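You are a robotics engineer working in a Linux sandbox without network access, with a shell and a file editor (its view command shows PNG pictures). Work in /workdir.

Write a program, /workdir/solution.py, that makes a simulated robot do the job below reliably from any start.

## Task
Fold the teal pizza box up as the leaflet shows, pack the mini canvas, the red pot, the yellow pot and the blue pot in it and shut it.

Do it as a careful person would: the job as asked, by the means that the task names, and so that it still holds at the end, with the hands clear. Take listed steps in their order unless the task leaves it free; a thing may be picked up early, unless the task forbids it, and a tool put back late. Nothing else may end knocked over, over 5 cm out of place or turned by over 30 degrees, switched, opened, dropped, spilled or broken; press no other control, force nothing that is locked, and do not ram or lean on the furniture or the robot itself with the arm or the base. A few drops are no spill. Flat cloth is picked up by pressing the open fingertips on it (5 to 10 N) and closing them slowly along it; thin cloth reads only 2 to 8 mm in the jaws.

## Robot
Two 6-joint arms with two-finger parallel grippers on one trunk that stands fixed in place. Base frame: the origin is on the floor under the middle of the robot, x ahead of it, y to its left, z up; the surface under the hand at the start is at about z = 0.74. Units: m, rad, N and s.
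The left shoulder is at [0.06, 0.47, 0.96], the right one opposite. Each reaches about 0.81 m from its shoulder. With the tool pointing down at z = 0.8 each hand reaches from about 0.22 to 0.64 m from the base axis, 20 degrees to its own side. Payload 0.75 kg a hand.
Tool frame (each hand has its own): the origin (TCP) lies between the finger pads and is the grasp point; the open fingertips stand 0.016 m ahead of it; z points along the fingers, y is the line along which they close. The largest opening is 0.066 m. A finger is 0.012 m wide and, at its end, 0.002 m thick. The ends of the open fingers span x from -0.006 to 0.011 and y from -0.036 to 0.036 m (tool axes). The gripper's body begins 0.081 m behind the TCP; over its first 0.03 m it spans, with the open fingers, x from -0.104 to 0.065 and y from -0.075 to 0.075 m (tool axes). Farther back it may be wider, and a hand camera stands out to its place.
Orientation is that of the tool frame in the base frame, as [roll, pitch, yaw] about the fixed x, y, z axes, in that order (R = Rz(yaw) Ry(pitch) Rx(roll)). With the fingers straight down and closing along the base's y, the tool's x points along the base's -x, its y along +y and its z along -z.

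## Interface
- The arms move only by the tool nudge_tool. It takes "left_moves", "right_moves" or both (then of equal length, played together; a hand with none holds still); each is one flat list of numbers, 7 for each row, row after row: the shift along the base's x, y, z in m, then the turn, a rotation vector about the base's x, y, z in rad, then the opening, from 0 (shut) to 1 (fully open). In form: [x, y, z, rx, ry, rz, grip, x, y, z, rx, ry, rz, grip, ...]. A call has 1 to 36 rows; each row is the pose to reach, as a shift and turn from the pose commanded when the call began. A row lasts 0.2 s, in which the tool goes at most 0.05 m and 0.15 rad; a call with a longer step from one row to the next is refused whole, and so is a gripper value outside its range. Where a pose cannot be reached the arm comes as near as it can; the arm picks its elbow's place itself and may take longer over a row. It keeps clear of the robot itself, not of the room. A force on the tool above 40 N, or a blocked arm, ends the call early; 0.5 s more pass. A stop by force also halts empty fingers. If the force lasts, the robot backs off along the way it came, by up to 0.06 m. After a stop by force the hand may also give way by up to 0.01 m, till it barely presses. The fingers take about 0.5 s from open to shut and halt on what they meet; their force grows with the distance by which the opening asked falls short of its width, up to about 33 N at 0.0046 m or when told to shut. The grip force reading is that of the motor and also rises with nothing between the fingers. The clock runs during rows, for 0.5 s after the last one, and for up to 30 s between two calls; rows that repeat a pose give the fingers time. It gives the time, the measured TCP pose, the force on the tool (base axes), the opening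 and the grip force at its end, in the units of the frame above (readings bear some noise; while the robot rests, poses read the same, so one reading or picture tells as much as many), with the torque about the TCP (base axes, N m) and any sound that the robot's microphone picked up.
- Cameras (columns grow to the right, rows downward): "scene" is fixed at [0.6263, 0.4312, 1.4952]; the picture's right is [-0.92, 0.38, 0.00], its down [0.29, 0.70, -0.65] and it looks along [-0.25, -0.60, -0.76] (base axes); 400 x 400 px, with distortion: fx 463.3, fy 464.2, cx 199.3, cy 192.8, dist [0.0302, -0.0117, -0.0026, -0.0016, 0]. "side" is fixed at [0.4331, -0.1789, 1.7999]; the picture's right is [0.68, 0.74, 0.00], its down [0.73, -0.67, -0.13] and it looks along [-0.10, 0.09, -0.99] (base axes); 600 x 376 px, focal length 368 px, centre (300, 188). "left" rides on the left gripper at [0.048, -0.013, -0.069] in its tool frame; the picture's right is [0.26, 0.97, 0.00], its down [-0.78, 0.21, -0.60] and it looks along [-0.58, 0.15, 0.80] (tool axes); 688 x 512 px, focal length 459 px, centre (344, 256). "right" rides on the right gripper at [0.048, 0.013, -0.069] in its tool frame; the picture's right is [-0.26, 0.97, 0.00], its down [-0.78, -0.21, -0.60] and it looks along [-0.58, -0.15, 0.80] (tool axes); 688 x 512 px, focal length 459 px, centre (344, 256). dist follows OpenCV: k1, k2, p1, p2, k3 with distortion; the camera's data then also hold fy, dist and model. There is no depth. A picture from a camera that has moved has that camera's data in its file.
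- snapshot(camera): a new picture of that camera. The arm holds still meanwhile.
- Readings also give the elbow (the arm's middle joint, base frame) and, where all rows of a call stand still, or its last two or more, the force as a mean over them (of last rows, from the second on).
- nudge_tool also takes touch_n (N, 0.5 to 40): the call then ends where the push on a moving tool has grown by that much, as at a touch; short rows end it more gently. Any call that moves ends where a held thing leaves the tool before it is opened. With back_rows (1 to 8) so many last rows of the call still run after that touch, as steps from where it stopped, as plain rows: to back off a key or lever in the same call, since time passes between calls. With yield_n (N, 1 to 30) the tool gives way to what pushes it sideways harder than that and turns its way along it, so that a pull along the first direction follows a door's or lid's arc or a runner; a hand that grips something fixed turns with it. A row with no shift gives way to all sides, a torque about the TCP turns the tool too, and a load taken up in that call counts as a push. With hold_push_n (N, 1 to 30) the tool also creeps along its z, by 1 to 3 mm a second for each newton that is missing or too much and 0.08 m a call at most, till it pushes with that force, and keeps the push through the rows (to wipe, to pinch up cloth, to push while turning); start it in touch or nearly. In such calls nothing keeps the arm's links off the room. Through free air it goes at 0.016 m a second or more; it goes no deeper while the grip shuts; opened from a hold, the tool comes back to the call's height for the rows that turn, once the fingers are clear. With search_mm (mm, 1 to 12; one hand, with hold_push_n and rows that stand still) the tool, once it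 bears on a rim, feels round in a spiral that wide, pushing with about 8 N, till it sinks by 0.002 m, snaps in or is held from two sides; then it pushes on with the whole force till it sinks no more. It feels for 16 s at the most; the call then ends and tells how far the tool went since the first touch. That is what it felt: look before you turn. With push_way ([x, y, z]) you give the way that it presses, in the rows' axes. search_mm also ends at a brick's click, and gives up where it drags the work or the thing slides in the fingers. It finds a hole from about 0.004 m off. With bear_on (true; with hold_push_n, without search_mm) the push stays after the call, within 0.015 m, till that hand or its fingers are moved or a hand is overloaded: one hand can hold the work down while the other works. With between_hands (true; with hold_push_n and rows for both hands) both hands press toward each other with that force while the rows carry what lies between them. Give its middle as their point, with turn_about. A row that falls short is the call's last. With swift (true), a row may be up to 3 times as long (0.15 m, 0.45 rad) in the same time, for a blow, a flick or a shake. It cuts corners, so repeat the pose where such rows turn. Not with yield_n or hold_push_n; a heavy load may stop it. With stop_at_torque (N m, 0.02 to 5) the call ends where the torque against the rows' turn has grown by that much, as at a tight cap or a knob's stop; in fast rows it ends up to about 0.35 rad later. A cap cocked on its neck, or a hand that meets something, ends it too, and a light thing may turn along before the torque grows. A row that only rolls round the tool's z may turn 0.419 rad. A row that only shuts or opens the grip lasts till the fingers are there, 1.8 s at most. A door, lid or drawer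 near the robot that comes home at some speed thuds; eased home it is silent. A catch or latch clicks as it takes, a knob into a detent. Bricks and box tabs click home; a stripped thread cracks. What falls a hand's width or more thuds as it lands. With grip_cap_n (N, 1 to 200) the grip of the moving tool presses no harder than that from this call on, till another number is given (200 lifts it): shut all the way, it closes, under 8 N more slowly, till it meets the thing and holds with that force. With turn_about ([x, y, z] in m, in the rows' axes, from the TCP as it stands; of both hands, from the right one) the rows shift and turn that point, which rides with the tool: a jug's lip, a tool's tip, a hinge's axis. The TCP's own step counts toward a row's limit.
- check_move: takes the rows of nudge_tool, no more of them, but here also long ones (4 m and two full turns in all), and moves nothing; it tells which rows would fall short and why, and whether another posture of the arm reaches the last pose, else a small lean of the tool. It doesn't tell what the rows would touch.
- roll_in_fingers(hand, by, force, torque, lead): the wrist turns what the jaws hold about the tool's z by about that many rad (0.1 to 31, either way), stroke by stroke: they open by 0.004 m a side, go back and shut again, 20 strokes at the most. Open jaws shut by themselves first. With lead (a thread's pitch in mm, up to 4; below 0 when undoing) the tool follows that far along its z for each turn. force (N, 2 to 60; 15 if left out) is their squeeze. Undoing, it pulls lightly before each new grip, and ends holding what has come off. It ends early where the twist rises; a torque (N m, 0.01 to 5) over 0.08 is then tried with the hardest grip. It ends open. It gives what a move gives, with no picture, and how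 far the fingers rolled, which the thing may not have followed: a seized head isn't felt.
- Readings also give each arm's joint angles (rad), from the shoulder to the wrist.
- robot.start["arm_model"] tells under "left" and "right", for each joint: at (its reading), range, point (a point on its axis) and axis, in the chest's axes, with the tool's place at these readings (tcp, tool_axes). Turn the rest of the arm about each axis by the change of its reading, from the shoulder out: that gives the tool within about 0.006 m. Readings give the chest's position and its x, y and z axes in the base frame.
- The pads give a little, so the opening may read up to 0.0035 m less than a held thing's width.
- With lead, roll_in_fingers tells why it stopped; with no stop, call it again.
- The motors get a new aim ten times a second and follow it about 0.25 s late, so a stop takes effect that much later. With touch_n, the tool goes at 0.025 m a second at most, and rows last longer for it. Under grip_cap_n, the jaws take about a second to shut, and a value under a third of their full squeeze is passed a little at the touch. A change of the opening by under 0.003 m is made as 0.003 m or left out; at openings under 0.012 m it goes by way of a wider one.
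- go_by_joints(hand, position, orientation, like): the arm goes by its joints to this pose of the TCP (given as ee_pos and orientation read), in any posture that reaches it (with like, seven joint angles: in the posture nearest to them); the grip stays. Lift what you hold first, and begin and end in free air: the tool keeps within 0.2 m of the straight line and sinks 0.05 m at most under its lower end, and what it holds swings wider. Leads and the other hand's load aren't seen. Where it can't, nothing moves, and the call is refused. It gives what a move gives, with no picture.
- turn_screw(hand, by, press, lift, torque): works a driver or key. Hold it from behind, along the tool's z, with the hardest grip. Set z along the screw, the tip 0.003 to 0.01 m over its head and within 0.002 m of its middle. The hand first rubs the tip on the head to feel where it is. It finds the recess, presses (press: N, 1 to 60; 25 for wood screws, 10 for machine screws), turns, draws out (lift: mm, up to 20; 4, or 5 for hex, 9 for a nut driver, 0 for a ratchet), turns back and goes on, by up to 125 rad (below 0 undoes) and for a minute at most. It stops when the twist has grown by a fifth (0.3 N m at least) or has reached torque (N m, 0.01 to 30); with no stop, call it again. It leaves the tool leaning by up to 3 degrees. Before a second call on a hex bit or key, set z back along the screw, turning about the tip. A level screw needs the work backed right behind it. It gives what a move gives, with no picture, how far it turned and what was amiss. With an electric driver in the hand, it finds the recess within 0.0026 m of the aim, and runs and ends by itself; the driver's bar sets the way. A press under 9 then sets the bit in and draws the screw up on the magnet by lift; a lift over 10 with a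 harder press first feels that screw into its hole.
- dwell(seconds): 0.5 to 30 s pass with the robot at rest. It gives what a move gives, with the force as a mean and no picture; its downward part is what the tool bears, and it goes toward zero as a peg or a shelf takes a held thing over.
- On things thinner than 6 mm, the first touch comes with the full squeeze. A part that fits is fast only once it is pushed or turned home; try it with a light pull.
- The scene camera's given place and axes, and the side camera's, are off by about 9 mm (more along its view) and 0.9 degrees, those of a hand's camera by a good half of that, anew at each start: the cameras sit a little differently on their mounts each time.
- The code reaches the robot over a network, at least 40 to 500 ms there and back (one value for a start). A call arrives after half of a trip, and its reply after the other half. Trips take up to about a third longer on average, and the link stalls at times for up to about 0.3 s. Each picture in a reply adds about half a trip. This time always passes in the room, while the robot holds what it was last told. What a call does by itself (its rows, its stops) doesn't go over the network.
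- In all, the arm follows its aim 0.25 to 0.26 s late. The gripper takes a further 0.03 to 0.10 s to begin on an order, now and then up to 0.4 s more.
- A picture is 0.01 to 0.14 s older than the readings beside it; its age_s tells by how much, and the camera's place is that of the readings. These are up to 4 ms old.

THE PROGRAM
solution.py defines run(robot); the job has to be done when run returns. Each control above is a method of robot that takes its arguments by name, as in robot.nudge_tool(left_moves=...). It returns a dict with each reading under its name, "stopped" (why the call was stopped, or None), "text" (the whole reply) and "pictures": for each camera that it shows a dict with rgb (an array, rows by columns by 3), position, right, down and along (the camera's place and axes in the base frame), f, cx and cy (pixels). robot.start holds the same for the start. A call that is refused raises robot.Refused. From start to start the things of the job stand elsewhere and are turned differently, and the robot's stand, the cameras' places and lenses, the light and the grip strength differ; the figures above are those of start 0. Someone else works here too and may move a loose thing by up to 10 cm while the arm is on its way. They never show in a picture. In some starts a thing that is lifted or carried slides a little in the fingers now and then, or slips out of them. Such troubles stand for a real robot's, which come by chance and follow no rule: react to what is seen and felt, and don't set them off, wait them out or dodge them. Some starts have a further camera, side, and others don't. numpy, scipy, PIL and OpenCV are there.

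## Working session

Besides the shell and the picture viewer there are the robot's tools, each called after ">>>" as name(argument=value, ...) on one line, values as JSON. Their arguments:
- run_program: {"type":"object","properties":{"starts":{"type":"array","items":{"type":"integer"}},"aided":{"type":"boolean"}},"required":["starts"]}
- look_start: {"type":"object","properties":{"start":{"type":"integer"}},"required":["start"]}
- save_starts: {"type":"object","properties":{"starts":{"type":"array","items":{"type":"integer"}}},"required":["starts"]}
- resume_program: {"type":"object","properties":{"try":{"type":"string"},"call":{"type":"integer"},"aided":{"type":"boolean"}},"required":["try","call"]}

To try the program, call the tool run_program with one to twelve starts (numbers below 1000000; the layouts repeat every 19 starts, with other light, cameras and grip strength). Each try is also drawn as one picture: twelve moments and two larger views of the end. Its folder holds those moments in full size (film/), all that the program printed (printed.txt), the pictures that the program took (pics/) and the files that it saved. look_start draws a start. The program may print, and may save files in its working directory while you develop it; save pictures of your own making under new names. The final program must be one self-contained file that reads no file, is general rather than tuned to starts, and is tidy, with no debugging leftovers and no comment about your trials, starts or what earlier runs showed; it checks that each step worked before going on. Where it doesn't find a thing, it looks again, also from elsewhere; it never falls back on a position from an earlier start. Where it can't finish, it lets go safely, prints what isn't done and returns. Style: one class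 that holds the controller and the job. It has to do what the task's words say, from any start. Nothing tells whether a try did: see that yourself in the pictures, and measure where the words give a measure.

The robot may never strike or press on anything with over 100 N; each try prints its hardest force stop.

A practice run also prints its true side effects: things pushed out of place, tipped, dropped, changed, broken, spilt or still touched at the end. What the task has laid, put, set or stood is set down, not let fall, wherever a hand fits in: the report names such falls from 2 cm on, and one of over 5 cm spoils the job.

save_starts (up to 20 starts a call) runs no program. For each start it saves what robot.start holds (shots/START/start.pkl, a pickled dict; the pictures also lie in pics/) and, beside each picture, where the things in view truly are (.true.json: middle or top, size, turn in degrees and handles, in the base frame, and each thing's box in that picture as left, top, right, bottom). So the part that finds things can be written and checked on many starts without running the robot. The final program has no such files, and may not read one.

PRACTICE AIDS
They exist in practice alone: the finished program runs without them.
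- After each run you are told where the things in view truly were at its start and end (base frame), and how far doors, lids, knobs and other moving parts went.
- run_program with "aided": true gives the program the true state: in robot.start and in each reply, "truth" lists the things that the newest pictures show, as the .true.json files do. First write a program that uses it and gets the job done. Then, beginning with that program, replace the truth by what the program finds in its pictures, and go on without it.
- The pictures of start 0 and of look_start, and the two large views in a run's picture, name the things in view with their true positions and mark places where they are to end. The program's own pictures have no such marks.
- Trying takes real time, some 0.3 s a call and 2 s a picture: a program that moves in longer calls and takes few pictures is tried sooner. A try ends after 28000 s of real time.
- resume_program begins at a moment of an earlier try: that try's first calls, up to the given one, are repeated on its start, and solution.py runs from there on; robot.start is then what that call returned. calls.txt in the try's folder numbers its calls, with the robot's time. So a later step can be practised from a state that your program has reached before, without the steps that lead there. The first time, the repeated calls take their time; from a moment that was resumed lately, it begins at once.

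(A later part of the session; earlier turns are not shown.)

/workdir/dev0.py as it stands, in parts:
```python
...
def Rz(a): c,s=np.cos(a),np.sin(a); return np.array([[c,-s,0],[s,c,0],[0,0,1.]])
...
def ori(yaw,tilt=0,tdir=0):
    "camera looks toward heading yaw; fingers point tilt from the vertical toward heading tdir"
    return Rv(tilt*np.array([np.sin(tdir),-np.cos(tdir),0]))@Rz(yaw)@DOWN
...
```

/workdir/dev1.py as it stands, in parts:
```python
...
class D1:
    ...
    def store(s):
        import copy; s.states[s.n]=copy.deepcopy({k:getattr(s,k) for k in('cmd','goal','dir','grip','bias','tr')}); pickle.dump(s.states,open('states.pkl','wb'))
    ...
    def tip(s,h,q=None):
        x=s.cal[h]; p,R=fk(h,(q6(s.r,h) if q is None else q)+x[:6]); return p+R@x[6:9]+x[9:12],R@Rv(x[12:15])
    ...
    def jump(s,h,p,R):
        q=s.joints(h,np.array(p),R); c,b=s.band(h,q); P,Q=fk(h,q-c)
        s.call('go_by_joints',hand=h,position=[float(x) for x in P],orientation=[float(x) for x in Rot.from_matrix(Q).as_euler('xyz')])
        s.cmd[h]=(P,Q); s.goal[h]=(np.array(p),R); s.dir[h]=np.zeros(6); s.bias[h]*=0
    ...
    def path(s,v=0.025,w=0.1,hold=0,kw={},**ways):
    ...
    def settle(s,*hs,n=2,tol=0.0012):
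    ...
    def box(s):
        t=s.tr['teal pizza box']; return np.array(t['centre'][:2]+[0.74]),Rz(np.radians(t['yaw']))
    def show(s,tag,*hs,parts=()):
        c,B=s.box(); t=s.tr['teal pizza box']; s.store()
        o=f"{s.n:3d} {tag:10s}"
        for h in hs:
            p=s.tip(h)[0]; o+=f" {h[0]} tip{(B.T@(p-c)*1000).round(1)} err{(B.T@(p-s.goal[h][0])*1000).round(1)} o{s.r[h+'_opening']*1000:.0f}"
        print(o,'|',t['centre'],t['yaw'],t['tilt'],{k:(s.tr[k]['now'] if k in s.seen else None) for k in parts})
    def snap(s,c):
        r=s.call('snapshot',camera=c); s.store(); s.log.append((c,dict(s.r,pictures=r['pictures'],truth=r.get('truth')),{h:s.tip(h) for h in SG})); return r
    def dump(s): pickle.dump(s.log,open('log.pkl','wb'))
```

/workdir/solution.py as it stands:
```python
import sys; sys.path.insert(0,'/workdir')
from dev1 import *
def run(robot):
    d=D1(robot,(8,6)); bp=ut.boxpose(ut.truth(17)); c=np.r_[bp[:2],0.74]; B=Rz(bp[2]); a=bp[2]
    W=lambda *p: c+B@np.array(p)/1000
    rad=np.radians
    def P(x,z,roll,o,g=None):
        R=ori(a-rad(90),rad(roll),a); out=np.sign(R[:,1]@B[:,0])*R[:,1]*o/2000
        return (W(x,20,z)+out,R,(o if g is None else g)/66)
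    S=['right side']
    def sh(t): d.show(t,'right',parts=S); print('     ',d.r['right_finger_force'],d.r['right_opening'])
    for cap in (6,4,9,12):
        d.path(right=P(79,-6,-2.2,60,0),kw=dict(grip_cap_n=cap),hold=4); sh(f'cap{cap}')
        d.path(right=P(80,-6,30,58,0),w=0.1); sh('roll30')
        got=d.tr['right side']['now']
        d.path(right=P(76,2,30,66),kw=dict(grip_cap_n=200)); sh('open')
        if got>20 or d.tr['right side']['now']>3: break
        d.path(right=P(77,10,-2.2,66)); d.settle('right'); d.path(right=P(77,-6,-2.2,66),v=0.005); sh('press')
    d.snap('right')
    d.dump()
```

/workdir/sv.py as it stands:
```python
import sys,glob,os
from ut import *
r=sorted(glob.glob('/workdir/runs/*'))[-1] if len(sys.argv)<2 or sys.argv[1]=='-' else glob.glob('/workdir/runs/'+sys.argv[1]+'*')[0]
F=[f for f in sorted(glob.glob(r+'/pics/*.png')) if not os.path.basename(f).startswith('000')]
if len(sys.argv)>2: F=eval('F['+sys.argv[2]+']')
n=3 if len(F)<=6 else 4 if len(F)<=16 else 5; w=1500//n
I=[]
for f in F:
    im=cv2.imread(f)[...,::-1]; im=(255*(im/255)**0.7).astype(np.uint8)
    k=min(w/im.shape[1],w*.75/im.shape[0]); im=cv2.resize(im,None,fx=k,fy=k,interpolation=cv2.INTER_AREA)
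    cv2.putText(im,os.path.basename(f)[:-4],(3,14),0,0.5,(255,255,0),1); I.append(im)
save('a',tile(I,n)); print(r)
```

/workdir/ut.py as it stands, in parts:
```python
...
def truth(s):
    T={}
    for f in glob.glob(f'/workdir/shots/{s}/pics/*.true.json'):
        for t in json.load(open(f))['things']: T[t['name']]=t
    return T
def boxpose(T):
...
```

```bash
cd /workdir && for r in 005 006 007; do echo == $r; cat runs/${r}_start17/solution.py | tail -n +5; cut -c1-200 runs/${r}_start17/printed.txt; done
```

```text
== 005
    W=lambda *p: c+B@np.array(p)/1000
    rad=np.radians
    d.jump('left',W(10,-75,60),ori(a+rad(90),rad(40),a+rad(100)))
    Rr=ori(a-rad(90),rad(12),a+np.pi)
    out=np.sign(Rr[:,1]@B[:,0])*Rr[:,1]*0.033
    d.jump('right',W(145,40,60)-out,Rr)
    d.path(left=(W(10,-75,10),None,0.),right=(W(145,40,8)-out,None,1.)); d.show('pre','left','right'); d.settle('left','right'); d.show('pre','left','right')
    d.snap('scene'); d.snap('right'); d.keep('s0')
    for z in (6,4,2,0,-2,-4,-6):
        d.path(left=(W(10,-75,z+1),),right=(W(145,40,z-1 if z>-3 else -3)-out,)); d.show('z%d'%z,'left','right')
    d.snap('right'); d.snap('left'); d.keep('s1')
    P=['right side']
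    for x,z in [(140,-3),(136,-3),(133,-3),(132,1),(132,4),(131,8),(130,12),(128,17),(124,22),(118,28),(110,30),(100,32),(92,32)]:
        d.path(right=(W(x,40,z)-out,),v=0.005); d.show(f'{x},{z}','right',parts=P)
        if z in(4,12,28): d.snap('right')
    d.path(right=(W(140,40,32)-out,),v=0.01); d.show('back','right',parts=P); d.snap('right'); d.snap('scene')
    d.dump()
  3 pre        l tip[  9.1 -75.5  10.7] err[-0.6 -0.9  0.7] o0 r tip[111.4  41.3  15.1] err[-1.7  1.6  0.2] o66 | [0.408, -0.032, 0.741] 177.0 0 {}
  5 pre        l tip[ 10.1 -74.6   9.7] err[ 0.4  0.  -0.3] o0 r tip[114.8  40.7  13.2] err[ 1.6  1.  -1.6] o66 | [0.408, -0.032, 0.741] 177.0 0 {}
KEEP s0 calls 7
  8 z6         l tip[ 10.  -74.8   7. ] err[ 0.3 -0.1  0. ] o0 r tip[114.4  39.8  12.1] err[1.3 0.  0.2] o66 | [0.408, -0.032, 0.741] 177.0 0 {}
  9 z4         l tip[  9.4 -75.4   7.5] err[-1.4  1.2  2.5] o0 r tip[115.3  37.2  10.8] err[ 1.  -0.5  0.9] o66 | [0.409, -0.034, 0.741] 177.0 0 {}
 10 z2         l tip[ 10.4 -74.8   7.1] err[-1.8  1.6  4.1] o0 r tip[114.7  39.    9.4] err[ 1.1 -0.8  1.5] o66 | [0.409, -0.034, 0.741] 176.0 0 {}
 11 z0         l tip[ 10.  -75.3   6.5] err[-2.2  2.1  5.5] o0 r tip[114.6  38.4   8.5] err[ 1.  -0.3  2.6] o66 | [0.409, -0.035, 0.741] 176.0 0 {}
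 12 z-2        l tip[ 10.5 -75.1   6.8] err[-2.8  3.2  7.8] o0 r tip[115.2  37.2   8.8] err[ 0.5 -0.7  4.9] o66 | [0.41, -0.036, 0.741] 176.0 0 {}
 13 z-4        l tip[ 10.4 -74.6   6.4] err[-2.9  3.7  9.4] o0 r tip[115.2  37.2   8.8] err[ 0.5 -0.7  4.9] o66 | [0.41, -0.036, 0.741] 176.0 0 {}
 14 z-6        l tip[  9.7 -74.7   6.6] err[-3.7  4.6 11.6] o0 r tip[115.8  35.8   8.9] err[ 1.1 -1.   5. ] o66 | [0.41, -0.037, 0.741] 176.0 0 {}
KEEP s1 calls 16
 17 140,-3     r tip[116.5  36.2   8.7] err[ 5.8 -0.7  4.9] o66 | [0.411, -0.037, 0.741] 176.0 0 {'right side': 0.0}
 18 136,-3     r tip[116.5  35.4   8.7] err[ 9.7 -1.4  4.8] o66 | [0.411, -0.037, 0.741] 176.0 0 {'right side': 0.0}
 19 133,-3     r tip[116.2  34.8   8.8] err[12.4 -1.   4.9] o66 | [0.411, -0.038, 0.741] 176.0 0 {'right side': 0.0}
 20 132,1      r tip[105.5  34.    9.9] err[1.1 0.  2. ] o66 | [0.412, -0.038, 0.741] 177.0 0 {'right side': 0.0}
 21 132,4      r tip[105.7  34.9   9.9] err[ 1.3  0.8 -1. ] o66 | [0.412, -0.038, 0.741] 177.0 0 {'right side': 0.0}
 23 131,8      r tip[103.8  35.4  14. ] err[ 0.3  1.4 -0.8] o66 | [0.412, -0.038, 0.741] 177.0 0 {'right side': 0.0}
 24 130,12     r tip[103.8  34.9  17.9] err[ 1.4  0.9 -1. ] o66 | [0.412, -0.038, 0.741] 177.0 0 {'right side': 0.0}
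 26 128,17     r tip[100.9  34.1  24.1] err[0.4 0.1 0.2] o66 | [0.412, -0.038, 0.741] 177.0 0 {'right side': 0.0}
 27 124,22     r tip[96.5 35.4 28.6] err[ 0.   1.3 -0.2] o66 | [0.412, -0.038, 0.741] 177.0 0 {'right side': 0.0}
 28 118,28     r tip[90.8 35.8 34. ] err[ 0.4  1.7 -0.8] o66 | [0.412, -0.038, 0.741] 177.0 0 {'right side': 0.0}
 30 110,30     r tip[82.5 34.9 36.9] err[ 0.   0.8 -0. ] o66 | [0.412, -0.038, 0.741] 177.0 0 {'right side': 0.0}
 31 100,32     r tip[72.7 35.4 38.8] err[ 0.3  1.2 -0.1] o66 | [0.412, -0.038, 0.741] 177.0 0 {'right side': 0.0}
 32 92,32      r tip[64.8 34.6 39.1] err[0.4 0.3 0.2] o66 | [0.412, -0.038, 0.741] 177.0 0 {'right side': 0.0}
 33 back       r tip[112.6  33.4  38.7] err[ 0.2 -0.5 -0.1] o66 | [0.412, -0.038, 0.741] 177.0 0 {'right side': 0.0}
== 006
    W=lambda *p: c+B@np.array(p)/1000
    Rr=d.goal['right'][1]
    out=np.sign(Rr[:,1]@B[:,0])*Rr[:,1]*0.033
    P=['right side']
    for x,z in [(142,1),(137,1),(133,1),(129,1),(125,1),(125,3),(125,5),(125,8),(125,12),(124,17),(120,22),(114,28),(106,30),(96,32),(86,32)]:
        d.path(right=(W(x,36,z)-out,),v=0.005); d.show(f'{x},{z}','right',parts=P)
        if z in(5,12,28): d.snap('right')
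    d.path(right=(W(140,40,32)-out,),v=0.01); d.show('back','right',parts=P); d.snap('right'); d.snap('scene')
    d.dump()
  2 142,1      r tip[109.2  33.9  12.5] err[-1.6 -1.8  4.7] o66 | [0.411, -0.037, 0.741] 176.0 0 {'right side': 0.0}
  3 137,1      r tip[105.5  36.7   8.3] err[-0.3  2.   0.4] o66 | [0.411, -0.038, 0.741] 176.0 0 {'right side': 0.0}
  4 133,1      r tip[104.5  36.    8.9] err[2.7 1.3 1. ] o66 | [0.411, -0.038, 0.741] 176.0 0 {'right side': 0.0}
  5 129,1      r tip[104.9  35.5   8.3] err[7.1 0.8 0.4] o66 | [0.411, -0.038, 0.741] 176.0 0 {'right side': 0.0}
  6 125,1      r tip[104.8  35.1   8.4] err[11.   0.4  0.5] o66 | [0.411, -0.038, 0.741] 176.0 0 {'right side': 0.0}
  7 125,3      r tip[104.3  33.9   9. ] err[ 7.9  0.7 -0.8] o66 | [0.413, -0.038, 0.741] 177.0 0 {'right side': 0.7}
  8 125,5      r tip[104.3  34.4   9.5] err[ 7.9  1.2 -2.4] o66 | [0.413, -0.038, 0.741] 177.0 0 {'right side': 1.3}
 10 125,8      r tip[103.9  33.9  10.9] err[ 7.5  0.7 -4. ] o66 | [0.413, -0.038, 0.742] 177.0 0 {'right side': 1.9}
 11 125,12     r tip[97.2 34.5 17.7] err[-0.2  1.3 -1.1] o66 | [0.414, -0.038, 0.742] 177.0 0 {'right side': 1.1}
 13 124,17     r tip[96.6 34.3 23.4] err[ 0.2  1.  -0.5] o66 | [0.414, -0.038, 0.742] 177.0 0 {'right side': 1.1}
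 14 120,22     r tip[92.4 34.6 27.7] err[ 0.   1.3 -1.1] o66 | [0.414, -0.038, 0.742] 177.0 0 {'right side': 1.1}
 15 114,28     r tip[87.5 34.3 34. ] err[ 1.1  0.9 -0.9] o66 | [0.414, -0.038, 0.742] 177.0 0 {'right side': 1.1}
 17 106,30     r tip[78.1 34.9 36.8] err[-0.3  1.4 -0. ] o66 | [0.414, -0.038, 0.742] 177.0 0 {'right side': 1.1}
 18 96,32      r tip[69.8 34.1 39.9] err[1.4 0.3 1.1] o66 | [0.414, -0.038, 0.742] 177.0 0 {'right side': 1.1}
 19 86,32      r tip[58.7 34.8 38.7] err[ 0.4  0.9 -0.1] o66 | [0.414, -0.038, 0.742] 177.0 0 {'right side': 1.1}
 20 back       r tip[112.1  37.   38.3] err[-0.4  0.  -0.6] o66 | [0.414, -0.038, 0.742] 177.0 0 {'right side': 1.1}
== 007
    W=lambda *p: c+B@np.array(p)/1000
    Rr=d.goal['right'][1]
    out=np.sign(Rr[:,1]@B[:,0])*Rr[:,1]*0.033
    P=['right side']
    for k in range(3):
        for x,z in [(142,4),(141,0),(132,0),(118,1),(118,4),(118,7),(118,10)]:
            d.path(right=(W(x,36,z)-out,),v=0.005); d.show(f'{x},{z}','right',parts=P)
        d.snap('right')
        if d.tr['right side']['now']>5: break
    for x,z in [(118,17),(116,22),(112,28),(104,30),(96,32),(86,32)]:
        d.path(right=(W(x,36,z)-out,),v=0.005); d.show(f'{x},{z}','right',parts=P)
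    d.path(right=(W(140,40,32)-out,),v=0.01); d.show('back','right',parts=P); d.snap('right'); d.snap('scene')
    d.dump()
 18 142,4      r tip[110.   35.9  12. ] err[-0.8  0.2  1.1] o66 | [0.411, -0.037, 0.741] 176.0 0 {'right side': 0.0}
 19 141,0      r tip[109.3  34.4   8.7] err[-0.5 -0.3  1.9] o66 | [0.411, -0.038, 0.741] 176.0 0 {'right side': 0.0}
 20 132,0      r tip[108.   33.2   8.7] err[ 7.2 -1.5  1.8] o66 | [0.411, -0.038, 0.741] 176.0 0 {'right side': 0.0}
 21 118,1      r tip[104.5  30.1   8.2] err[16.1 -3.1  0.4] o66 | [0.412, -0.038, 0.741] 177.0 0 {'right side': 0.0}
 22 118,4      r tip[104.9  33.5   8.7] err[10.   0.6 -2.1] o66 | [0.418, -0.037, 0.741] 178.0 0 {'right side': 0.7}
 23 118,7      r tip[104.8  31.3   9.2] err[ 9.3  0.  -4.7] o66 | [0.418, -0.037, 0.741] 179.0 0 {'right side': 0.9}
 24 118,10     r tip[104.4  30.8  11.6] err[ 8.9 -0.5 -5.3] o66 | [0.418, -0.037, 0.742] 179.0 0 {'right side': 3.2}
 26 142,4      r tip[119.6  30.   10.5] err[ 0.1  0.  -0.4] o66 | [0.418, -0.037, 0.742] 179.0 0 {'right side': 1.0}
 27 141,0      r tip[119.   28.8   8.7] err[ 0.6 -1.2  1.9] o66 | [0.418, -0.037, 0.742] 179.0 0 {'right side': 1.0}
 28 132,0      r tip[117.2  28.3   8.6] err[ 7.7 -2.2  1.8] o66 | [0.418, -0.037, 0.742] 179.0 0 {'right side': 1.0}
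 29 118,1      r tip[104.7  28.2   9.1] err[ 8.2 -3.   1.2] o66 | [0.419, -0.037, 0.742] 179.0 0 {'right side': 1.0}
 30 118,4      r tip[104.1  29.8   9.3] err[ 7.6 -1.5 -1.6] o66 | [0.419, -0.037, 0.742] 179.0 0 {'right side': 1.5}
 31 118,7      r tip[105.1  29.8   9.3] err[ 7.6 -1.5 -4.6] o66 | [0.42, -0.037, 0.742] 179.0 0 {'right side': 1.7}
 32 118,10     r tip[104.9  30.1  11.6] err[ 7.5 -1.2 -5.2] o66 | [0.42, -0.037, 0.742] 179.0 0 {'right side': 4.5}
 34 142,4      r tip[121.2  30.4  11. ] err[-0.2  0.4  0.2] o66 | [0.42, -0.037, 0.742] 179.0 0 {'right side': 1.2}
 35 141,0      r tip[120.5  28.6   8.7] err[ 0.1 -1.5  1.8] o66 | [0.42, -0.037, 0.742] 179.0 0 {'right side': 1.2}
 36 132,0      r tip[119.   28.4   8.8] err[ 7.5 -2.1  2. ] o66 | [0.42, -0.037, 0.742] 179.0 0 {'right side': 1.2}
 37 118,1      r tip[105.2  27.    9. ] err[ 7.2 -2.5  1.1] o66 | [0.42, -0.037, 0.742] 180.0 0 {'right side': 1.2}
 38 118,4      r tip[104.9  27.1   9.1] err[ 6.9 -2.4 -1.8] o66 | [0.42, -0.037, 0.742] 180.0 0 {'right side': 1.2}
 39 118,7      r tip[105.   27.8  10.5] err[ 7.  -1.8 -3.4] o66 | [0.42, -0.037, 0.742] 180.0 0 {'right side': 3.1}
 40 118,10     r tip[105.7  27.7  13.3] err[ 6.7 -1.9 -3.6] o66 | [0.421, -0.037, 0.742] 180.0 0 {'right side': 5.7}
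 42 118,17     r tip[99.1 29.8 23.4] err[ 0.1  0.2 -0.5] o66 | [0.421, -0.037, 0.742] 180.0 0 {'right side': 0.2}
 43 116,22     r tip[98.1 30.6 28.1] err[ 1.1  0.8 -0.8] o66 | [0.421, -0.037, 0.742] 180.0 0 {'right side': 0.2}
 44 112,28     r tip[93.8 30.9 34.8] err[ 0.7  0.9 -0. ] o66 | [0.421, -0.037, 0.742] 180.0 0 {'right side': 0.2}
 45 104,30     r tip[85.7 31.6 37.4] err[0.7 1.  0.6] o66 | [0.421, -0.037, 0.742] 180.0 0 {'right side': 0.2}
 46 96,32      r tip[77.7 31.6 39.8] err[0.6 0.5 1. ] o66 | [0.421, -0.037, 0.742] 180.0 0 {'right side': 0.2}
 47 86,32      r tip[67.5 32.8 38.9] err[0.4 1.  0. ] o66 | [0.421, -0.037, 0.742] 180.0 0 {'right side': 0.2}
 48 back       r tip[120.1  30.9  39.1] err[-1.1 -1.1  0.2] o66 | [0.421, -0.037, 0.742] 180.0 0 {'right side': 0.2}
```

```bash
cd /workdir && cat > solution.py <<'EOF'
import sys; sys.path.insert(0,'/workdir')
from dev1 import *
def run(robot):
    d=D1(robot); bp=ut.boxpose(ut.truth(17)); c=np.r_[bp[:2],0.74]; B=Rz(bp[2]); a=bp[2]
    W=lambda *p: c+B@np.array(p)/1000
    rad=np.radians
    def Wd(y,z,lean,x=0):
        R=ori(a+np.pi,rad(lean),a-rad(90)); low=-np.sign(R[2,1])*R[:,1]*0.033
        return (W(x,y,z)-low,R,1)
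    S=['lid flap','lid','back wall']
    def sh(t): d.show(t,'left','right',parts=S)
    RL=ori(a+rad(90))
    d.jump('left',W(0,-20,50),RL)
    d.jump('right',*Wd(366,50,45)[:2])
    for lean in (45,58):
        d.path(right=Wd(366,10,lean),left=(W(0,-20,10),)); d.settle('left','right'); sh('pre')
        d.path(right=Wd(366,-8,lean),left=(W(0,-20,-4),),v=0.005); sh('down'); d.snap('right')
        for y in (-10,0,10,20):
            d.path(left=(W(0,y,-4),),v=0.005); sh(f'y{y}')
        d.snap('right')
        d.path(right=Wd(366,15,lean),v=0.005); sh('lift'); d.snap('right')
        d.path(right=Wd(400,20,lean),left=(W(0,-20,-4),),v=0.01); sh('back')
        d.path(left=(W(0,-20,15),)); sh('up')
    d.snap('scene')
    d.dump()
EOF
```

```text
(no output)
```

>>> run_program(starts=[17], aided=true)

```text
start 17: the program crashed; ended at 8 s after 6 calls; force stops 0; side effects: kit box is still touched; picture: runs/011_start17/film.png
truly, at the start (base frame, m): teal pizza box middle [0.408, -0.032, 0.741], turned 177.0 degrees; mini canvas middle [0.551, 0.341, 0.749], turned -136.0 degrees; teal pizza box inside top [0.408, -0.034, 0.743], turned 177.0 degrees; red pot middle [0.433, 0.311, 0.75], turned -96.0 degrees; yellow pot middle [0.379, 0.222, 0.75], turned -60.0 degrees; blue pot middle [0.285, 0.218, 0.75], turned -122.0 degrees; teal pizza box right side middle [0.296, -0.026, 0.741], turned to 0.0 degrees (shut 90.0, open 0.0); teal pizza box right back ear middle [0.289, -0.142, 0.741], turned to 0.0 degrees (shut 90.0, open 0.0); teal pizza box right front ear middle [0.303, 0.091, 0.741], turned to -0.0 degrees (shut 90.0, open 0.0); teal pizza box back wall middle [0.401, -0.15, 0.741], turned to -0.0 degrees (shut 90.0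, open 0.0); teal pizza box front wall middle [0.415, 0.085, 0.741], turned to -0.0 degrees (shut 90.0, open 0.0); teal pizza box wall top middle [0.416, 0.113, 0.741], turned to -0.0 degrees (shut 90.0, open 0.0); teal pizza box inner wall middle [0.418, 0.142, 0.741], turned to 0.0 degrees (shut 90.0, open 0.0); teal pizza box right lid wing middle [0.292, -0.259, 0.741], turned to 0.0 degrees (shut 90.0, open 0.0); teal pizza box left side middle [0.52, -0.039, 0.741], turned to 0.0 degrees (shut 90.0, open 0.0); teal pizza box lid middle [0.394, -0.261, 0.741], turned to 0.0 degrees (shut 90.0, open 0.0)
truly, at the end (base frame, m): teal pizza box middle [0.409, -0.035, 0.741], turned 177.0 degrees; mini canvas middle [0.551, 0.341, 0.749], turned -136.0 degrees; teal pizza box inside top [0.409, -0.037, 0.743], turned 177.0 degrees; red pot middle [0.433, 0.311, 0.75], turned -96.0 degrees; yellow pot middle [0.379, 0.222, 0.75], turned -60.0 degrees; blue pot middle [0.285, 0.218, 0.75], turned -122.0 degrees; teal pizza box lid flap middle [0.389, -0.371, 0.742], turned to 0.0 degrees (shut 90.0, open 0.0); teal pizza box front wall middle [0.416, 0.082, 0.742], turned to 0.0 degrees (shut 90.0, open 0.0); teal pizza box right side middle [0.297, -0.028, 0.742], turned to 0.1 degrees (shut 90.0, open 0.0); teal pizza box left side middle [0.521, -0.042, 0.742], turned to 0.0 degrees (shut 90.0, open 0.0); teal pizza box lid middle [0.395, -0.264, 0.742], turned to -0.0 degrees (shut 90.0, open 0.0); teal pizza box back wall middle [0.402, -0.152, 0.741], turned to 0.0 degrees (shut 90.0, open 0.0); teal pizza box right front ear middle [0.304, 0.089, 0.742], turned to 0.0 degrees (shut 90.0, open 0.0); teal pizza box left front ear middle [0.528, 0.076, 0.742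], turned to 0.0 degrees (shut 90.0, open 0.0); teal pizza box inner wall middle [0.419, 0.139, 0.742], turned to -0.0 degrees (shut 90.0, open 0.0); teal pizza box left lid wing middle [0.497, -0.273, 0.742], turned to 0.0 degrees (shut 90.0, open 0.0)
truly, parts that move: teal pizza box right side turns from 90 (shut) to 0 (open) degrees: 0 at the start, 0 to 0.1 on the way, 0.1 at the end; teal pizza box right back ear turns from 90 (shut) to 0 (open) degrees: 0 at the start, 0 to 0 on the way, 0 at the end; teal pizza box right front ear turns from 90 (shut) to 0 (open) degrees: -0 at the start, -0 to -0 on the way, 0 at the end; teal pizza box back wall turns from 90 (shut) to 0 (open) degrees: -0 at the start, -0 to -0 on the way, 0 at the end; teal pizza box front wall turns from 90 (shut) to 0 (open) degrees: -0 at the start, -0 to -0 on the way, 0 at the end; teal pizza box wall top turns from 90 (shut) to 0 (open) degrees: -0 at the start, -0 to -0 on the way, -0 at the end; teal pizza box inner wall turns from 90 (shut) to 0 (open) degrees: 0 at the start, 0 to 0 on the way, -0 at the end; teal pizza box right lid wing turns from 90 (shut) to 0 (open) degrees: 0 at the start, 0 to 0 on the way, 0 at the end
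  4 pre        l tip[  0.1 -19.7   9.9] err[ 0.1 -0.1 -0.1] o66 r tip[  2.  343.4  32.9] err[-0.3  0.3 -0.4] o66 | [0.408, -0.032, 0.741] 177.0 0 {'lid flap': 0.0, 'lid': 0.0, 'back wall': -0.0}
  5 down       l tip[ -0.6 -21.6   3.7] err[-1.8  0.9  7.7] o66 r tip[  2.3 342.3  25. ] err[-1.1  2.2  9.6] o63 | [0.409, -0.035, 0.741] 177.0 0 {'lid flap': 0.0, 'lid': -0.0, 'back wall': 0.0}
Traceback (most recent call last):
  File "solution.py", line 19, in run
    d.path(left=(W(0,y,-4),),v=0.005); sh(f'y{y}')
    ~~~~~~^^^^^^^^^^^^^^^^^^^^^^^^^^^
  File "/workdir/dev1.py", line 59, in path
    q=s.joints(h,p0+(p-p0)*i/n,Rv(r*i/n)@R0); d=np.clip(s.dir[h]+(q-q0)/0.001,-1,1)
  File "/workdir/dev1.py", line 29, in joints
    q=q-x[:6]; assert (q>LO).all() and (q<HI).all(),('limit',h,p,q)
                      ^^^^^^^^^^^^^^^^^^^^^^^^^^^^^
AssertionError: ('limit', 'left', array([ 0.4084, -0.0224,  0.736 ]), array([ 0.9352,  1.2545,  0.4661,  0.076 ,  1.4022, -0.6886]))
```

```bash
cd /workdir && sed -i 's/RL=ori(a+rad(90))/RL=ori(a+rad(90),rad(10),a+rad(90))/; s/W(0,-20,/W(0,-70,/g; s/for y in (-10,0,10,20)/for y in (-60,-50,-40,-30)/' solution.py && cat solution.py | tail -18
```

```text
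        R=ori(a+np.pi,rad(lean),a-rad(90)); low=-np.sign(R[2,1])*R[:,1]*0.033
        return (W(x,y,z)-low,R,1)
    S=['lid flap','lid','back wall']
    def sh(t): d.show(t,'left','right',parts=S)
    RL=ori(a+rad(90),rad(10),a+rad(90))
    d.jump('left',W(0,-70,50),RL)
    d.jump('right',*Wd(366,50,45)[:2])
    for lean in (45,58):
        d.path(right=Wd(366,10,lean),left=(W(0,-70,10),)); d.settle('left','right'); sh('pre')
        d.path(right=Wd(366,-8,lean),left=(W(0,-70,-4),),v=0.005); sh('down'); d.snap('right')
        for y in (-60,-50,-40,-30):
            d.path(left=(W(0,y,-4),),v=0.005); sh(f'y{y}')
        d.snap('right')
        d.path(right=Wd(366,15,lean),v=0.005); sh('lift'); d.snap('right')
        d.path(right=Wd(400,20,lean),left=(W(0,-70,-4),),v=0.01); sh('back')
        d.path(left=(W(0,-70,15),)); sh('up')
    d.snap('scene')
    d.dump()
```

>>> run_program(starts=[17], aided=true)

```text
start 17: the program ran to its end; ended at 27 s after 30 calls; force stops 0; side effects: none; picture: runs/012_start17/film.png
truly, at the start (base frame, m): teal pizza box middle [0.408, -0.032, 0.741], turned 177.0 degrees; mini canvas middle [0.551, 0.341, 0.749], turned -136.0 degrees; teal pizza box inside top [0.408, -0.034, 0.743], turned 177.0 degrees; red pot middle [0.433, 0.311, 0.75], turned -96.0 degrees; yellow pot middle [0.379, 0.222, 0.75], turned -60.0 degrees; blue pot middle [0.285, 0.218, 0.75], turned -122.0 degrees; teal pizza box right side middle [0.296, -0.026, 0.741], turned to 0.0 degrees (shut 90.0, open 0.0); teal pizza box right back ear middle [0.289, -0.142, 0.741], turned to 0.0 degrees (shut 90.0, open 0.0); teal pizza box right front ear middle [0.303, 0.091, 0.741], turned to -0.0 degrees (shut 90.0, open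 0.0); teal pizza box back wall middle [0.401, -0.15, 0.741], turned to -0.0 degrees (shut 90.0, open 0.0); teal pizza box front wall middle [0.415, 0.085, 0.741], turned to -0.0 degrees (shut 90.0, open 0.0); teal pizza box wall top middle [0.416, 0.113, 0.741], turned to -0.0 degrees (shut 90.0, open 0.0); teal pizza box inner wall middle [0.418, 0.142, 0.741], turned to 0.0 degrees (shut 90.0, open 0.0); teal pizza box right lid wing middle [0.292, -0.259, 0.741], turned to 0.0 degrees (shut 90.0, open 0.0); teal pizza box left side middle [0.52, -0.039, 0.741], turned to 0.0 degrees (shut 90.0, open 0.0); teal pizza box lid middle [0.394, -0.261, 0.741], turned to 0.0 degrees (shut 90.0, open 0.0)
truly, at the end (base frame, m): teal pizza box middle [0.4, -0.019, 0.742], turned 179.0 degrees; mini canvas middle [0.551, 0.341, 0.749], turned -136.0 degrees; teal pizza box inside top [0.4, -0.021, 0.743], turned 179.0 degrees; red pot middle [0.433, 0.311, 0.75], turned -96.0 degrees; yellow pot middle [0.379, 0.222, 0.75], turned -60.0 degrees; blue pot middle [0.285, 0.218, 0.75], turned -122.0 degrees; teal pizza box front wall middle [0.402, 0.098, 0.742], turned to 0.0 degrees (shut 90.0, open 0.0); teal pizza box lid flap middle [0.393, -0.356, 0.741], turned to 0.0 degrees (shut 90.0, open 0.0); teal pizza box wall top middle [0.403, 0.127, 0.742], turned to -0.0 degrees (shut 90.0, open 0.0); teal pizza box inner wall middle [0.403, 0.155, 0.742], turned to -0.0 degrees (shut 90.0, open 0.0); teal pizza box left side middle [0.512, -0.022, 0.742], turned to 0.1 degrees (shut 90.0, open 0.0); teal pizza box left front ear middle [0.514, 0.096, 0.742], turned to 0.0 degrees (shut 90.0, open 0.0); teal pizza box right side middle [0.288, -0.017, 0.742], turned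 to 0.1 degrees (shut 90.0, open 0.0); teal pizza box right front ear middle [0.29, 0.1, 0.742], turned to 0.0 degrees (shut 90.0, open 0.0); teal pizza box back wall middle [0.397, -0.137, 0.741], turned to -0.0 degrees (shut 90.0, open 0.0); teal pizza box lid middle [0.395, -0.249, 0.741], turned to 0.0 degrees (shut 90.0, open 0.0)
truly, parts that move: teal pizza box right side turns from 90 (shut) to 0 (open) degrees: 0 at the start, 0 to 0.1 on the way, 0.1 at the end; teal pizza box right back ear turns from 90 (shut) to 0 (open) degrees: 0 at the start, 0 to 0 on the way, 0 at the end; teal pizza box right front ear turns from 90 (shut) to 0 (open) degrees: -0 at the start, -0 to -0 on the way, 0 at the end; teal pizza box back wall turns from 90 (shut) to 0 (open) degrees: -0 at the start, -0 to -0 on the way, -0 at the end; teal pizza box front wall turns from 90 (shut) to 0 (open) degrees: -0 at the start, -0 to -0 on the way, 0 at the end; teal pizza box wall top turns from 90 (shut) to 0 (open) degrees: -0 at the start, -0 to -0 on the way, -0 at the end; teal pizza box inner wall turns from 90 (shut) to 0 (open) degrees: 0 at the start, 0 to 0 on the way, -0 at the end; teal pizza box right lid wing turns from 90 (shut) to 0 (open) degrees: 0 at the start, 0 to 0 on the way, 0 at the end
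  -9.    9.2] o66 r tip[ -3.5 338.6  25.4] err[-11.2   2.3  10.1] o64 | [0.413, -0.039, 0.741] 177.0 0 {'lid flap': 0.0, 'lid': -0.0, 'back wall': None}
 13 lift       l tip[ -8.3 -44.9   5. ] err[-12.7  -6.5   9. ] o66 r tip[  6.2 336.7  37.6] err[-0.5  2.4 -0.7] o66 | [0.412, -0.041, 0.741] 177.0 0 {'lid flap': 0.0, 'lid': -0.0, 'back wall': None}
 15 back       l tip[ -5.2 -51.4   4.7] err[0.6 9.3 8.7] o66 r tip[  5.7 385.6  44.1] err[ 0.9 -0.2  0.8] o66 | [0.404, -0.023, 0.741] 178.0 0 {'lid flap': 0.0, 'lid': 0.0, 'back wall': -0.0}
 16 up         l tip[ -6.8 -60.4  14. ] err[ 0.  -0.7 -1. ] o66 r tip[  3.6 387.   44.8] err[-0.1  0.2  1.5] o66 | [0.403, -0.022, 0.741] 178.0 0 {'lid flap': 0.0, 'lid': -0.0, 'back wall': 0.0}
 18 pre        l tip[ -7.5 -60.3  10.4] err[-0.7 -0.6  0.4] o66 r tip[  3.5 358.1  38.8] err[ 0.4 -0.5  0.8] o66 | [0.403, -0.022, 0.741] 178.0 0 {'lid flap': 0.0, 'lid': -0.0, 'back wall': None}
 19 down       l tip[ -9.8 -57.    4.3] err[-2.9  2.7  8.3] o66 r tip[  2.6 358.9  29.5] err[-0.4  0.3  9.5] o63 | [0.403, -0.022, 0.741] 178.0 0 {'lid flap': 0.0, 'lid': -0.0, 'back wall': 0.0}
 21 y-60       l tip[ -9.7 -56.8   4.1] err[-6.2 -2.2  8.1] o66 r tip[  5.7 354.4  29.3] err[-0.5  0.7  9.3] o63 | [0.406, -0.027, 0.741] 178.0 0 {'lid flap': 0.0, 'lid': -0.0, 'back wall': None}
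 22 y-50       l tip[-10.5 -55.5   4.7] err[-8.6 -2.9  8.7] o66 r tip[  7.  346.5  29.3] err[-0.5  0.7  9.3] o63 | [0.407, -0.035, 0.741] 178.0 0 {'lid flap': 0.0, 'lid': -0.0, 'back wall': None}
 23 y-40       l tip[-10.9 -51.2   4.7] err[-10.3  -6.6   8.7] o66 r tip[  2.8 345.1  29.6] err[-5.7  1.2  9.7] o64 | [0.408, -0.037, 0.741] 178.0 0 {'lid flap': 0.0, 'lid': -0.0, 'back wall': None}
 24 y-30       l tip[-13.6 -43.9   4.3] err[-13.3  -8.4   8.3] o66 r tip[  1.7 344.2  29.9] err[-6.9  1.4  9.9] o64 | [0.408, -0.038, 0.741] 178.0 0 {'lid flap': 0.0, 'lid': -0.0, 'back wall': 0.0}
 26 lift       l tip[-12.7 -43.1   4.1] err[-12.4  -6.5   8.1] o66 r tip[  8.6 342.4  43.1] err[-0.   0.6  0.1] o66 | [0.408, -0.039, 0.741] 178.0 0 {'lid flap': 0.0, 'lid': -0.0, 'back wall': None}
 28 back       l tip[-10.3 -49.6   5.4] err[0.5 9.1 9.4] o66 r tip[  8.7 392.9  49. ] err[ 1.  -0.6  1. ] o66 | [0.4, -0.021, 0.741] 179.0 0 {'lid flap': 0.0, 'lid': 0.0, 'back wall': 0.0}
 29 up         l tip[-10.5 -58.   13. ] err[ 0.4 -1.3 -2. ] o66 r tip[  7.8 395.3  49.6] err[ 0.1 -0.2  1.6] o66 | [0.4, -0.019, 0.742] 179.0 0 {'lid flap': 0.0, 'lid': 0.0, 'back wall': -0.0}
```

```bash
cd /workdir && head -9 runs/012_start17/printed.txt | cut -c1-200; python3 sv.py
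```

```text
  5 pre        l tip[ -0.5 -69.6   9.5] err[-0.2  0.  -0.5] o66 r tip[  1.7 342.6  32.8] err[-0.6 -0.4 -0.6] o66 | [0.408, -0.032, 0.741] 177.0 0 {'lid flap': 0.0, 'lid': 0.0, 'back wall': None}
  6 down       l tip[ -2.9 -68.8   4. ] err[-2.7  1.8  8. ] o66 r tip[  2.1 343.2  24.8] err[-0.2  1.1  9.5] o63 | [0.408, -0.033, 0.741] 177.0 0 {'lid flap': -0.0, 'lid': -0.0, 'back wall': None}
  8 y-60       l tip[ -3.2 -68.1   4.3] err[-6.3 -2.7  8.3] o66 r tip[ -2.5 338.9  25.3] err[-8.1  1.7  9.9] o64 | [0.411, -0.038, 0.741] 177.0 0 {'lid flap': -0.0, 'lid': -0.0, 'back wall': None}
  9 y-50       l tip[ -4.8 -62.8   4.7] err[-9.  -6.4  8.7] o66 r tip[ -3.7 338.4  25.2] err[-10.3   2.1   9.9] o64 | [0.412, -0.039, 0.741] 177.0 0 {'lid flap': 0.0, 'lid': -0.0, 'back wall': None}
 10 y-40       l tip[ -7.8 -54.    4.8] err[-12.1  -7.6   8.8] o66 r tip[ -4.5 338.5  25.4] err[-11.2   2.3  10.1] o64 | [0.412, -0.039, 0.741] 177.0 0 {'lid flap': 0.0, 'lid': -0.0, 'back wall': None
 11 y-30       l tip[ -8.7 -45.3   5.2] err[-14.1  -9.    9.2] o66 r tip[ -3.5 338.6  25.4] err[-11.2   2.3  10.1] o64 | [0.413, -0.039, 0.741] 177.0 0 {'lid flap': 0.0, 'lid': -0.0, 'back wall': None
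 13 lift       l tip[ -8.3 -44.9   5. ] err[-12.7  -6.5   9. ] o66 r tip[  6.2 336.7  37.6] err[-0.5  2.4 -0.7] o66 | [0.412, -0.041, 0.741] 177.0 0 {'lid flap': 0.0, 'lid': -0.0, 'back wall': None}
 15 back       l tip[ -5.2 -51.4   4.7] err[0.6 9.3 8.7] o66 r tip[  5.7 385.6  44.1] err[ 0.9 -0.2  0.8] o66 | [0.404, -0.023, 0.741] 178.0 0 {'lid flap': 0.0, 'lid': 0.0, 'back wall': -0.0}
 16 up         l tip[ -6.8 -60.4  14. ] err[ 0.  -0.7 -1. ] o66 r tip[  3.6 387.   44.8] err[-0.1  0.2  1.5] o66 | [0.403, -0.022, 0.741] 178.0 0 {'lid flap': 0.0, 'lid': -0.0, 'back wall': 0.0}
/workdir/runs/012_start17
```

View /workdir/v/a.png

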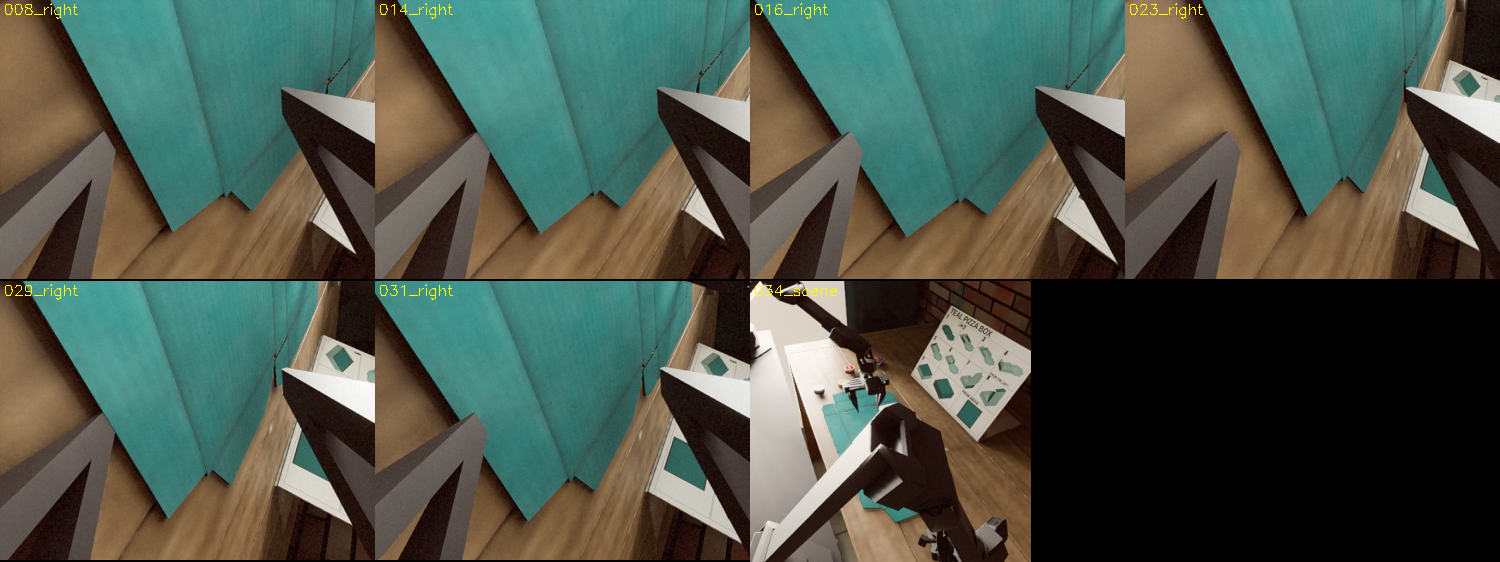

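```bash
cd /workdir && cat > solution.py <<'EOF'
import sys; sys.path.insert(0,'/workdir')
from dev1 import *
def run(robot):
    d=D1(robot,(8,5)); bp=ut.boxpose(ut.truth(17)); c=np.r_[bp[:2],0.74]; B=Rz(bp[2]); a=bp[2]
    W=lambda *p: c+B@np.array(p)/1000
    rad=np.radians
    def P(x,z,roll,o,g=None):
        R=ori(a-rad(90),rad(roll),a); out=np.sign(R[:,1]@B[:,0])*R[:,1]*o/2000
        return (W(x,20,z)+out,R,(o if g is None else g)/66)
    def sh(t):
        d.store(); p,R=d.tip('right'); o=d.r['right_opening']; out=np.sign(R[:,1]@B[:,0])*R[:,1]*o/2
        cc,_=d.box()
        print(d.n,t,'in',(B.T@(p-out-cc)*1000)[::2].round(1),'out',(B.T@(p+out-cc)*1000)[::2].round(1),'o%.1f F%.1f'%(o*1000,d.r['right_finger_force']),'ang',d.tr['right side']['now'],cc[:2])
    d.path(right=P(82,10,-4,63)); d.settle('right'); sh('pre')
    d.path(right=P(82,-6,-4,63),v=0.005); sh('press')
    d.path(right=P(86,-6,-4,52,0),kw=dict(grip_cap_n=12),hold=6); sh('cap')
    for r in (-2,0,2,5,8,11,14,17,20,24,28,32,36,40):
        d.path(right=P(86.5,-6,r,51,0),w=0.05); sh(f'r{r}')
        if d.r['right_opening']<0.042: break
    d.path(right=P(86.5,4,r,51,60),kw=dict(grip_cap_n=200)); sh('open')
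    d.snap('right')
    d.dump()
EOF
```

```text
(no output)
```

>>> resume_program(try="008_start17", call=5, aided=true)

```text
start 17: the program ran to its end; ended at 12 s after 6 calls; force stops 0; side effects: none; picture: runs/013_start17/film.png
truly, at the start (base frame, m): teal pizza box middle [0.408, -0.032, 0.741], turned 177.0 degrees; mini canvas middle [0.551, 0.341, 0.749], turned -136.0 degrees; teal pizza box inside top [0.408, -0.034, 0.743], turned 177.0 degrees; red pot middle [0.433, 0.311, 0.75], turned -96.0 degrees; yellow pot middle [0.379, 0.222, 0.75], turned -60.0 degrees; blue pot middle [0.285, 0.218, 0.75], turned -122.0 degrees; teal pizza box right side middle [0.296, -0.026, 0.741], turned to 0.0 degrees (shut 90.0, open 0.0); teal pizza box right back ear middle [0.289, -0.142, 0.741], turned to 0.0 degrees (shut 90.0, open 0.0); teal pizza box right front ear middle [0.303, 0.091, 0.741], turned to -0.0 degrees (shut 90.0, open 0.0); teal pizza box back wall middle [0.401, -0.15, 0.741], turned to -0.0 degrees (shut 90.0, open 0.0); teal pizza box front wall middle [0.415, 0.085, 0.741], turned to -0.0 degrees (shut 90.0, open 0.0); teal pizza box wall top middle [0.416, 0.113, 0.741], turned to -0.0 degrees (shut 90.0, open 0.0); teal pizza box inner wall middle [0.418, 0.142, 0.741], turned to 0.0 degrees (shut 90.0, open 0.0); teal pizza box right lid wing middle [0.292, -0.259, 0.741], turned to 0.0 degrees (shut 90.0, open 0.0); teal pizza box left side middle [0.52, -0.039, 0.741], turned to 0.0 degrees (shut 90.0, open 0.0); teal pizza box lid middle [0.394, -0.261, 0.741], turned to 0.0 degrees (shut 90.0, open 0.0)
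truly, at the end (base frame, m): teal pizza box middle [0.415, -0.028, 0.741], turned 175.0 degrees; mini canvas middle [0.551, 0.341, 0.749], turned -136.0 degrees; teal pizza box inside top [0.415, -0.03, 0.743], turned 175.0 degrees; red pot middle [0.433, 0.311, 0.75], turned -96.0 degrees; yellow pot middle [0.379, 0.222, 0.75], turned -60.0 degrees; blue pot middle [0.285, 0.218, 0.75], turned -122.0 degrees; teal pizza box right side middle [0.303, -0.019, 0.742], turned to 1.1 degrees (shut 90.0, open 0.0); teal pizza box right back ear middle [0.294, -0.136, 0.742], turned to 0.5 degrees (shut 90.0, open 0.0); teal pizza box right front ear middle [0.313, 0.098, 0.742], turned to 0.3 degrees (shut 90.0, open 0.0); teal pizza box back wall middle [0.406, -0.145, 0.742], turned to 0.1 degrees (shut 90.0, open 0.0); teal pizza box front wall middle [0.424, 0.089, 0.742], turned to 0.5 degrees (shut 90.0, open 0.0); teal pizza box wall top middle [0.427, 0.118, 0.742], turned to -0.0 degrees (shut 90.0, open 0.0); teal pizza box right lid wing middle [0.295, -0.252, 0.742], turned to 0.0 degrees (shut 90.0, open 0.0); teal pizza box inner wall middle [0.429, 0.146, 0.742], turned to -0.0 degrees (shut 90.0, open 0.0); teal pizza box left side middle [0.527, -0.037, 0.742], turned to 0.0 degrees (shut 90.0, open 0.0); teal pizza box lid middle [0.397, -0.257, 0.742], turned to -0.1 degrees (shut 90.0, open 0.0)
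truly, parts that move: teal pizza box right side turns from 90 (shut) to 0 (open) degrees: 0 at the start, 0 to 1.5 on the way, 1.1 at the end; teal pizza box right back ear turns from 90 (shut) to 0 (open) degrees: 0 at the start, 0 to 0.5 on the way, 0.5 at the end; teal pizza box right front ear turns from 90 (shut) to 0 (open) degrees: -0 at the start, -0 to 0.3 on the way, 0.3 at the end; teal pizza box back wall turns from 90 (shut) to 0 (open) degrees: -0 at the start, -0 to 0.1 on the way, 0.1 at the end; teal pizza box front wall turns from 90 (shut) to 0 (open) degrees: -0 at the start, -0 to 0.5 on the way, 0.5 at the end; teal pizza box wall top turns from 90 (shut) to 0 (open) degrees: -0 at the start, -0 to -0 on the way, -0 at the end; teal pizza box inner wall turns from 90 (shut) to 0 (open) degrees: 0 at the start, 0 to 0 on the way, -0 at the end; teal pizza box right lid wing turns from 90 (shut) to 0 (open) degrees: 0 at the start, 0 to 0 on the way, 0 at the end
6 pre in [82.5 10. ] out [145.3   5.6] o63.0 F0.1 ang 0.0 [ 0.408 -0.032]
7 press in [82.4  5.7] out [145.7   1.3] o63.4 F1.0 ang 0.0 [ 0.408 -0.032]
8 cap in [97.4  4.6] out [137.    1.8] o39.7 F11.1 ang 0.1 [ 0.408 -0.029]
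9 r-2 in [98.5  5.2] out [137.2   3.7] o38.7 F11.1 ang 1.5 [ 0.411 -0.028]
10 open in [87.5  4.5] out [147.    2.5] o59.5 F0.0 ang 1.1 [ 0.415 -0.028]
```

```bash
cd /workdir && cat > solution.py <<'EOF'
import sys; sys.path.insert(0,'/workdir')
from dev1 import *
def run(robot):
    d=D1(robot,(8,5)); bp=ut.boxpose(ut.truth(17)); c=np.r_[bp[:2],0.74]; B=Rz(bp[2]); a=bp[2]
    W=lambda *p: c+B@np.array(p)/1000
    rad=np.radians
    def P(x,z,roll,o,g=None):
        R=ori(a-rad(90),rad(roll),a); out=np.sign(R[:,1]@B[:,0])*R[:,1]*o/2000
        return (W(x,20,z)+out,R,(o if g is None else g)/66)
    def sh(t):
        d.store(); p,R=d.tip('right'); o=d.r['right_opening']; out=np.sign(R[:,1]@B[:,0])*R[:,1]*o/2
        cc,_=d.box()
        print(d.n,t,'in',(B.T@(p-out-cc)*1000)[::2].round(1),'out',(B.T@(p+out-cc)*1000)[::2].round(1),'o%.1f F%.1f'%(o*1000,d.r['right_finger_force']),'ang',d.tr['right side']['now'],cc[:2],d.r.get('right_wrist_force'))
    d.path(right=P(77,-20,-2.2,66),v=0.005); sh('press')
    d.path(right=P(80,-20,-2.2,58,52),kw=dict(grip_cap_n=12),hold=6); sh('cap')
    for r in (0,2,5,8,11,14,17,20,24,28,32,36,40):
        d.path(right=P(80,-20,r,58,52 if r<10 else 46),w=0.05); sh(f'r{r}')
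        if d.r['right_finger_force']<2: break
    d.path(right=P(80,4,r,58,66),kw=dict(grip_cap_n=200)); sh('open')
    d.snap('right')
    d.dump()
EOF
```

```text
(no output)
```

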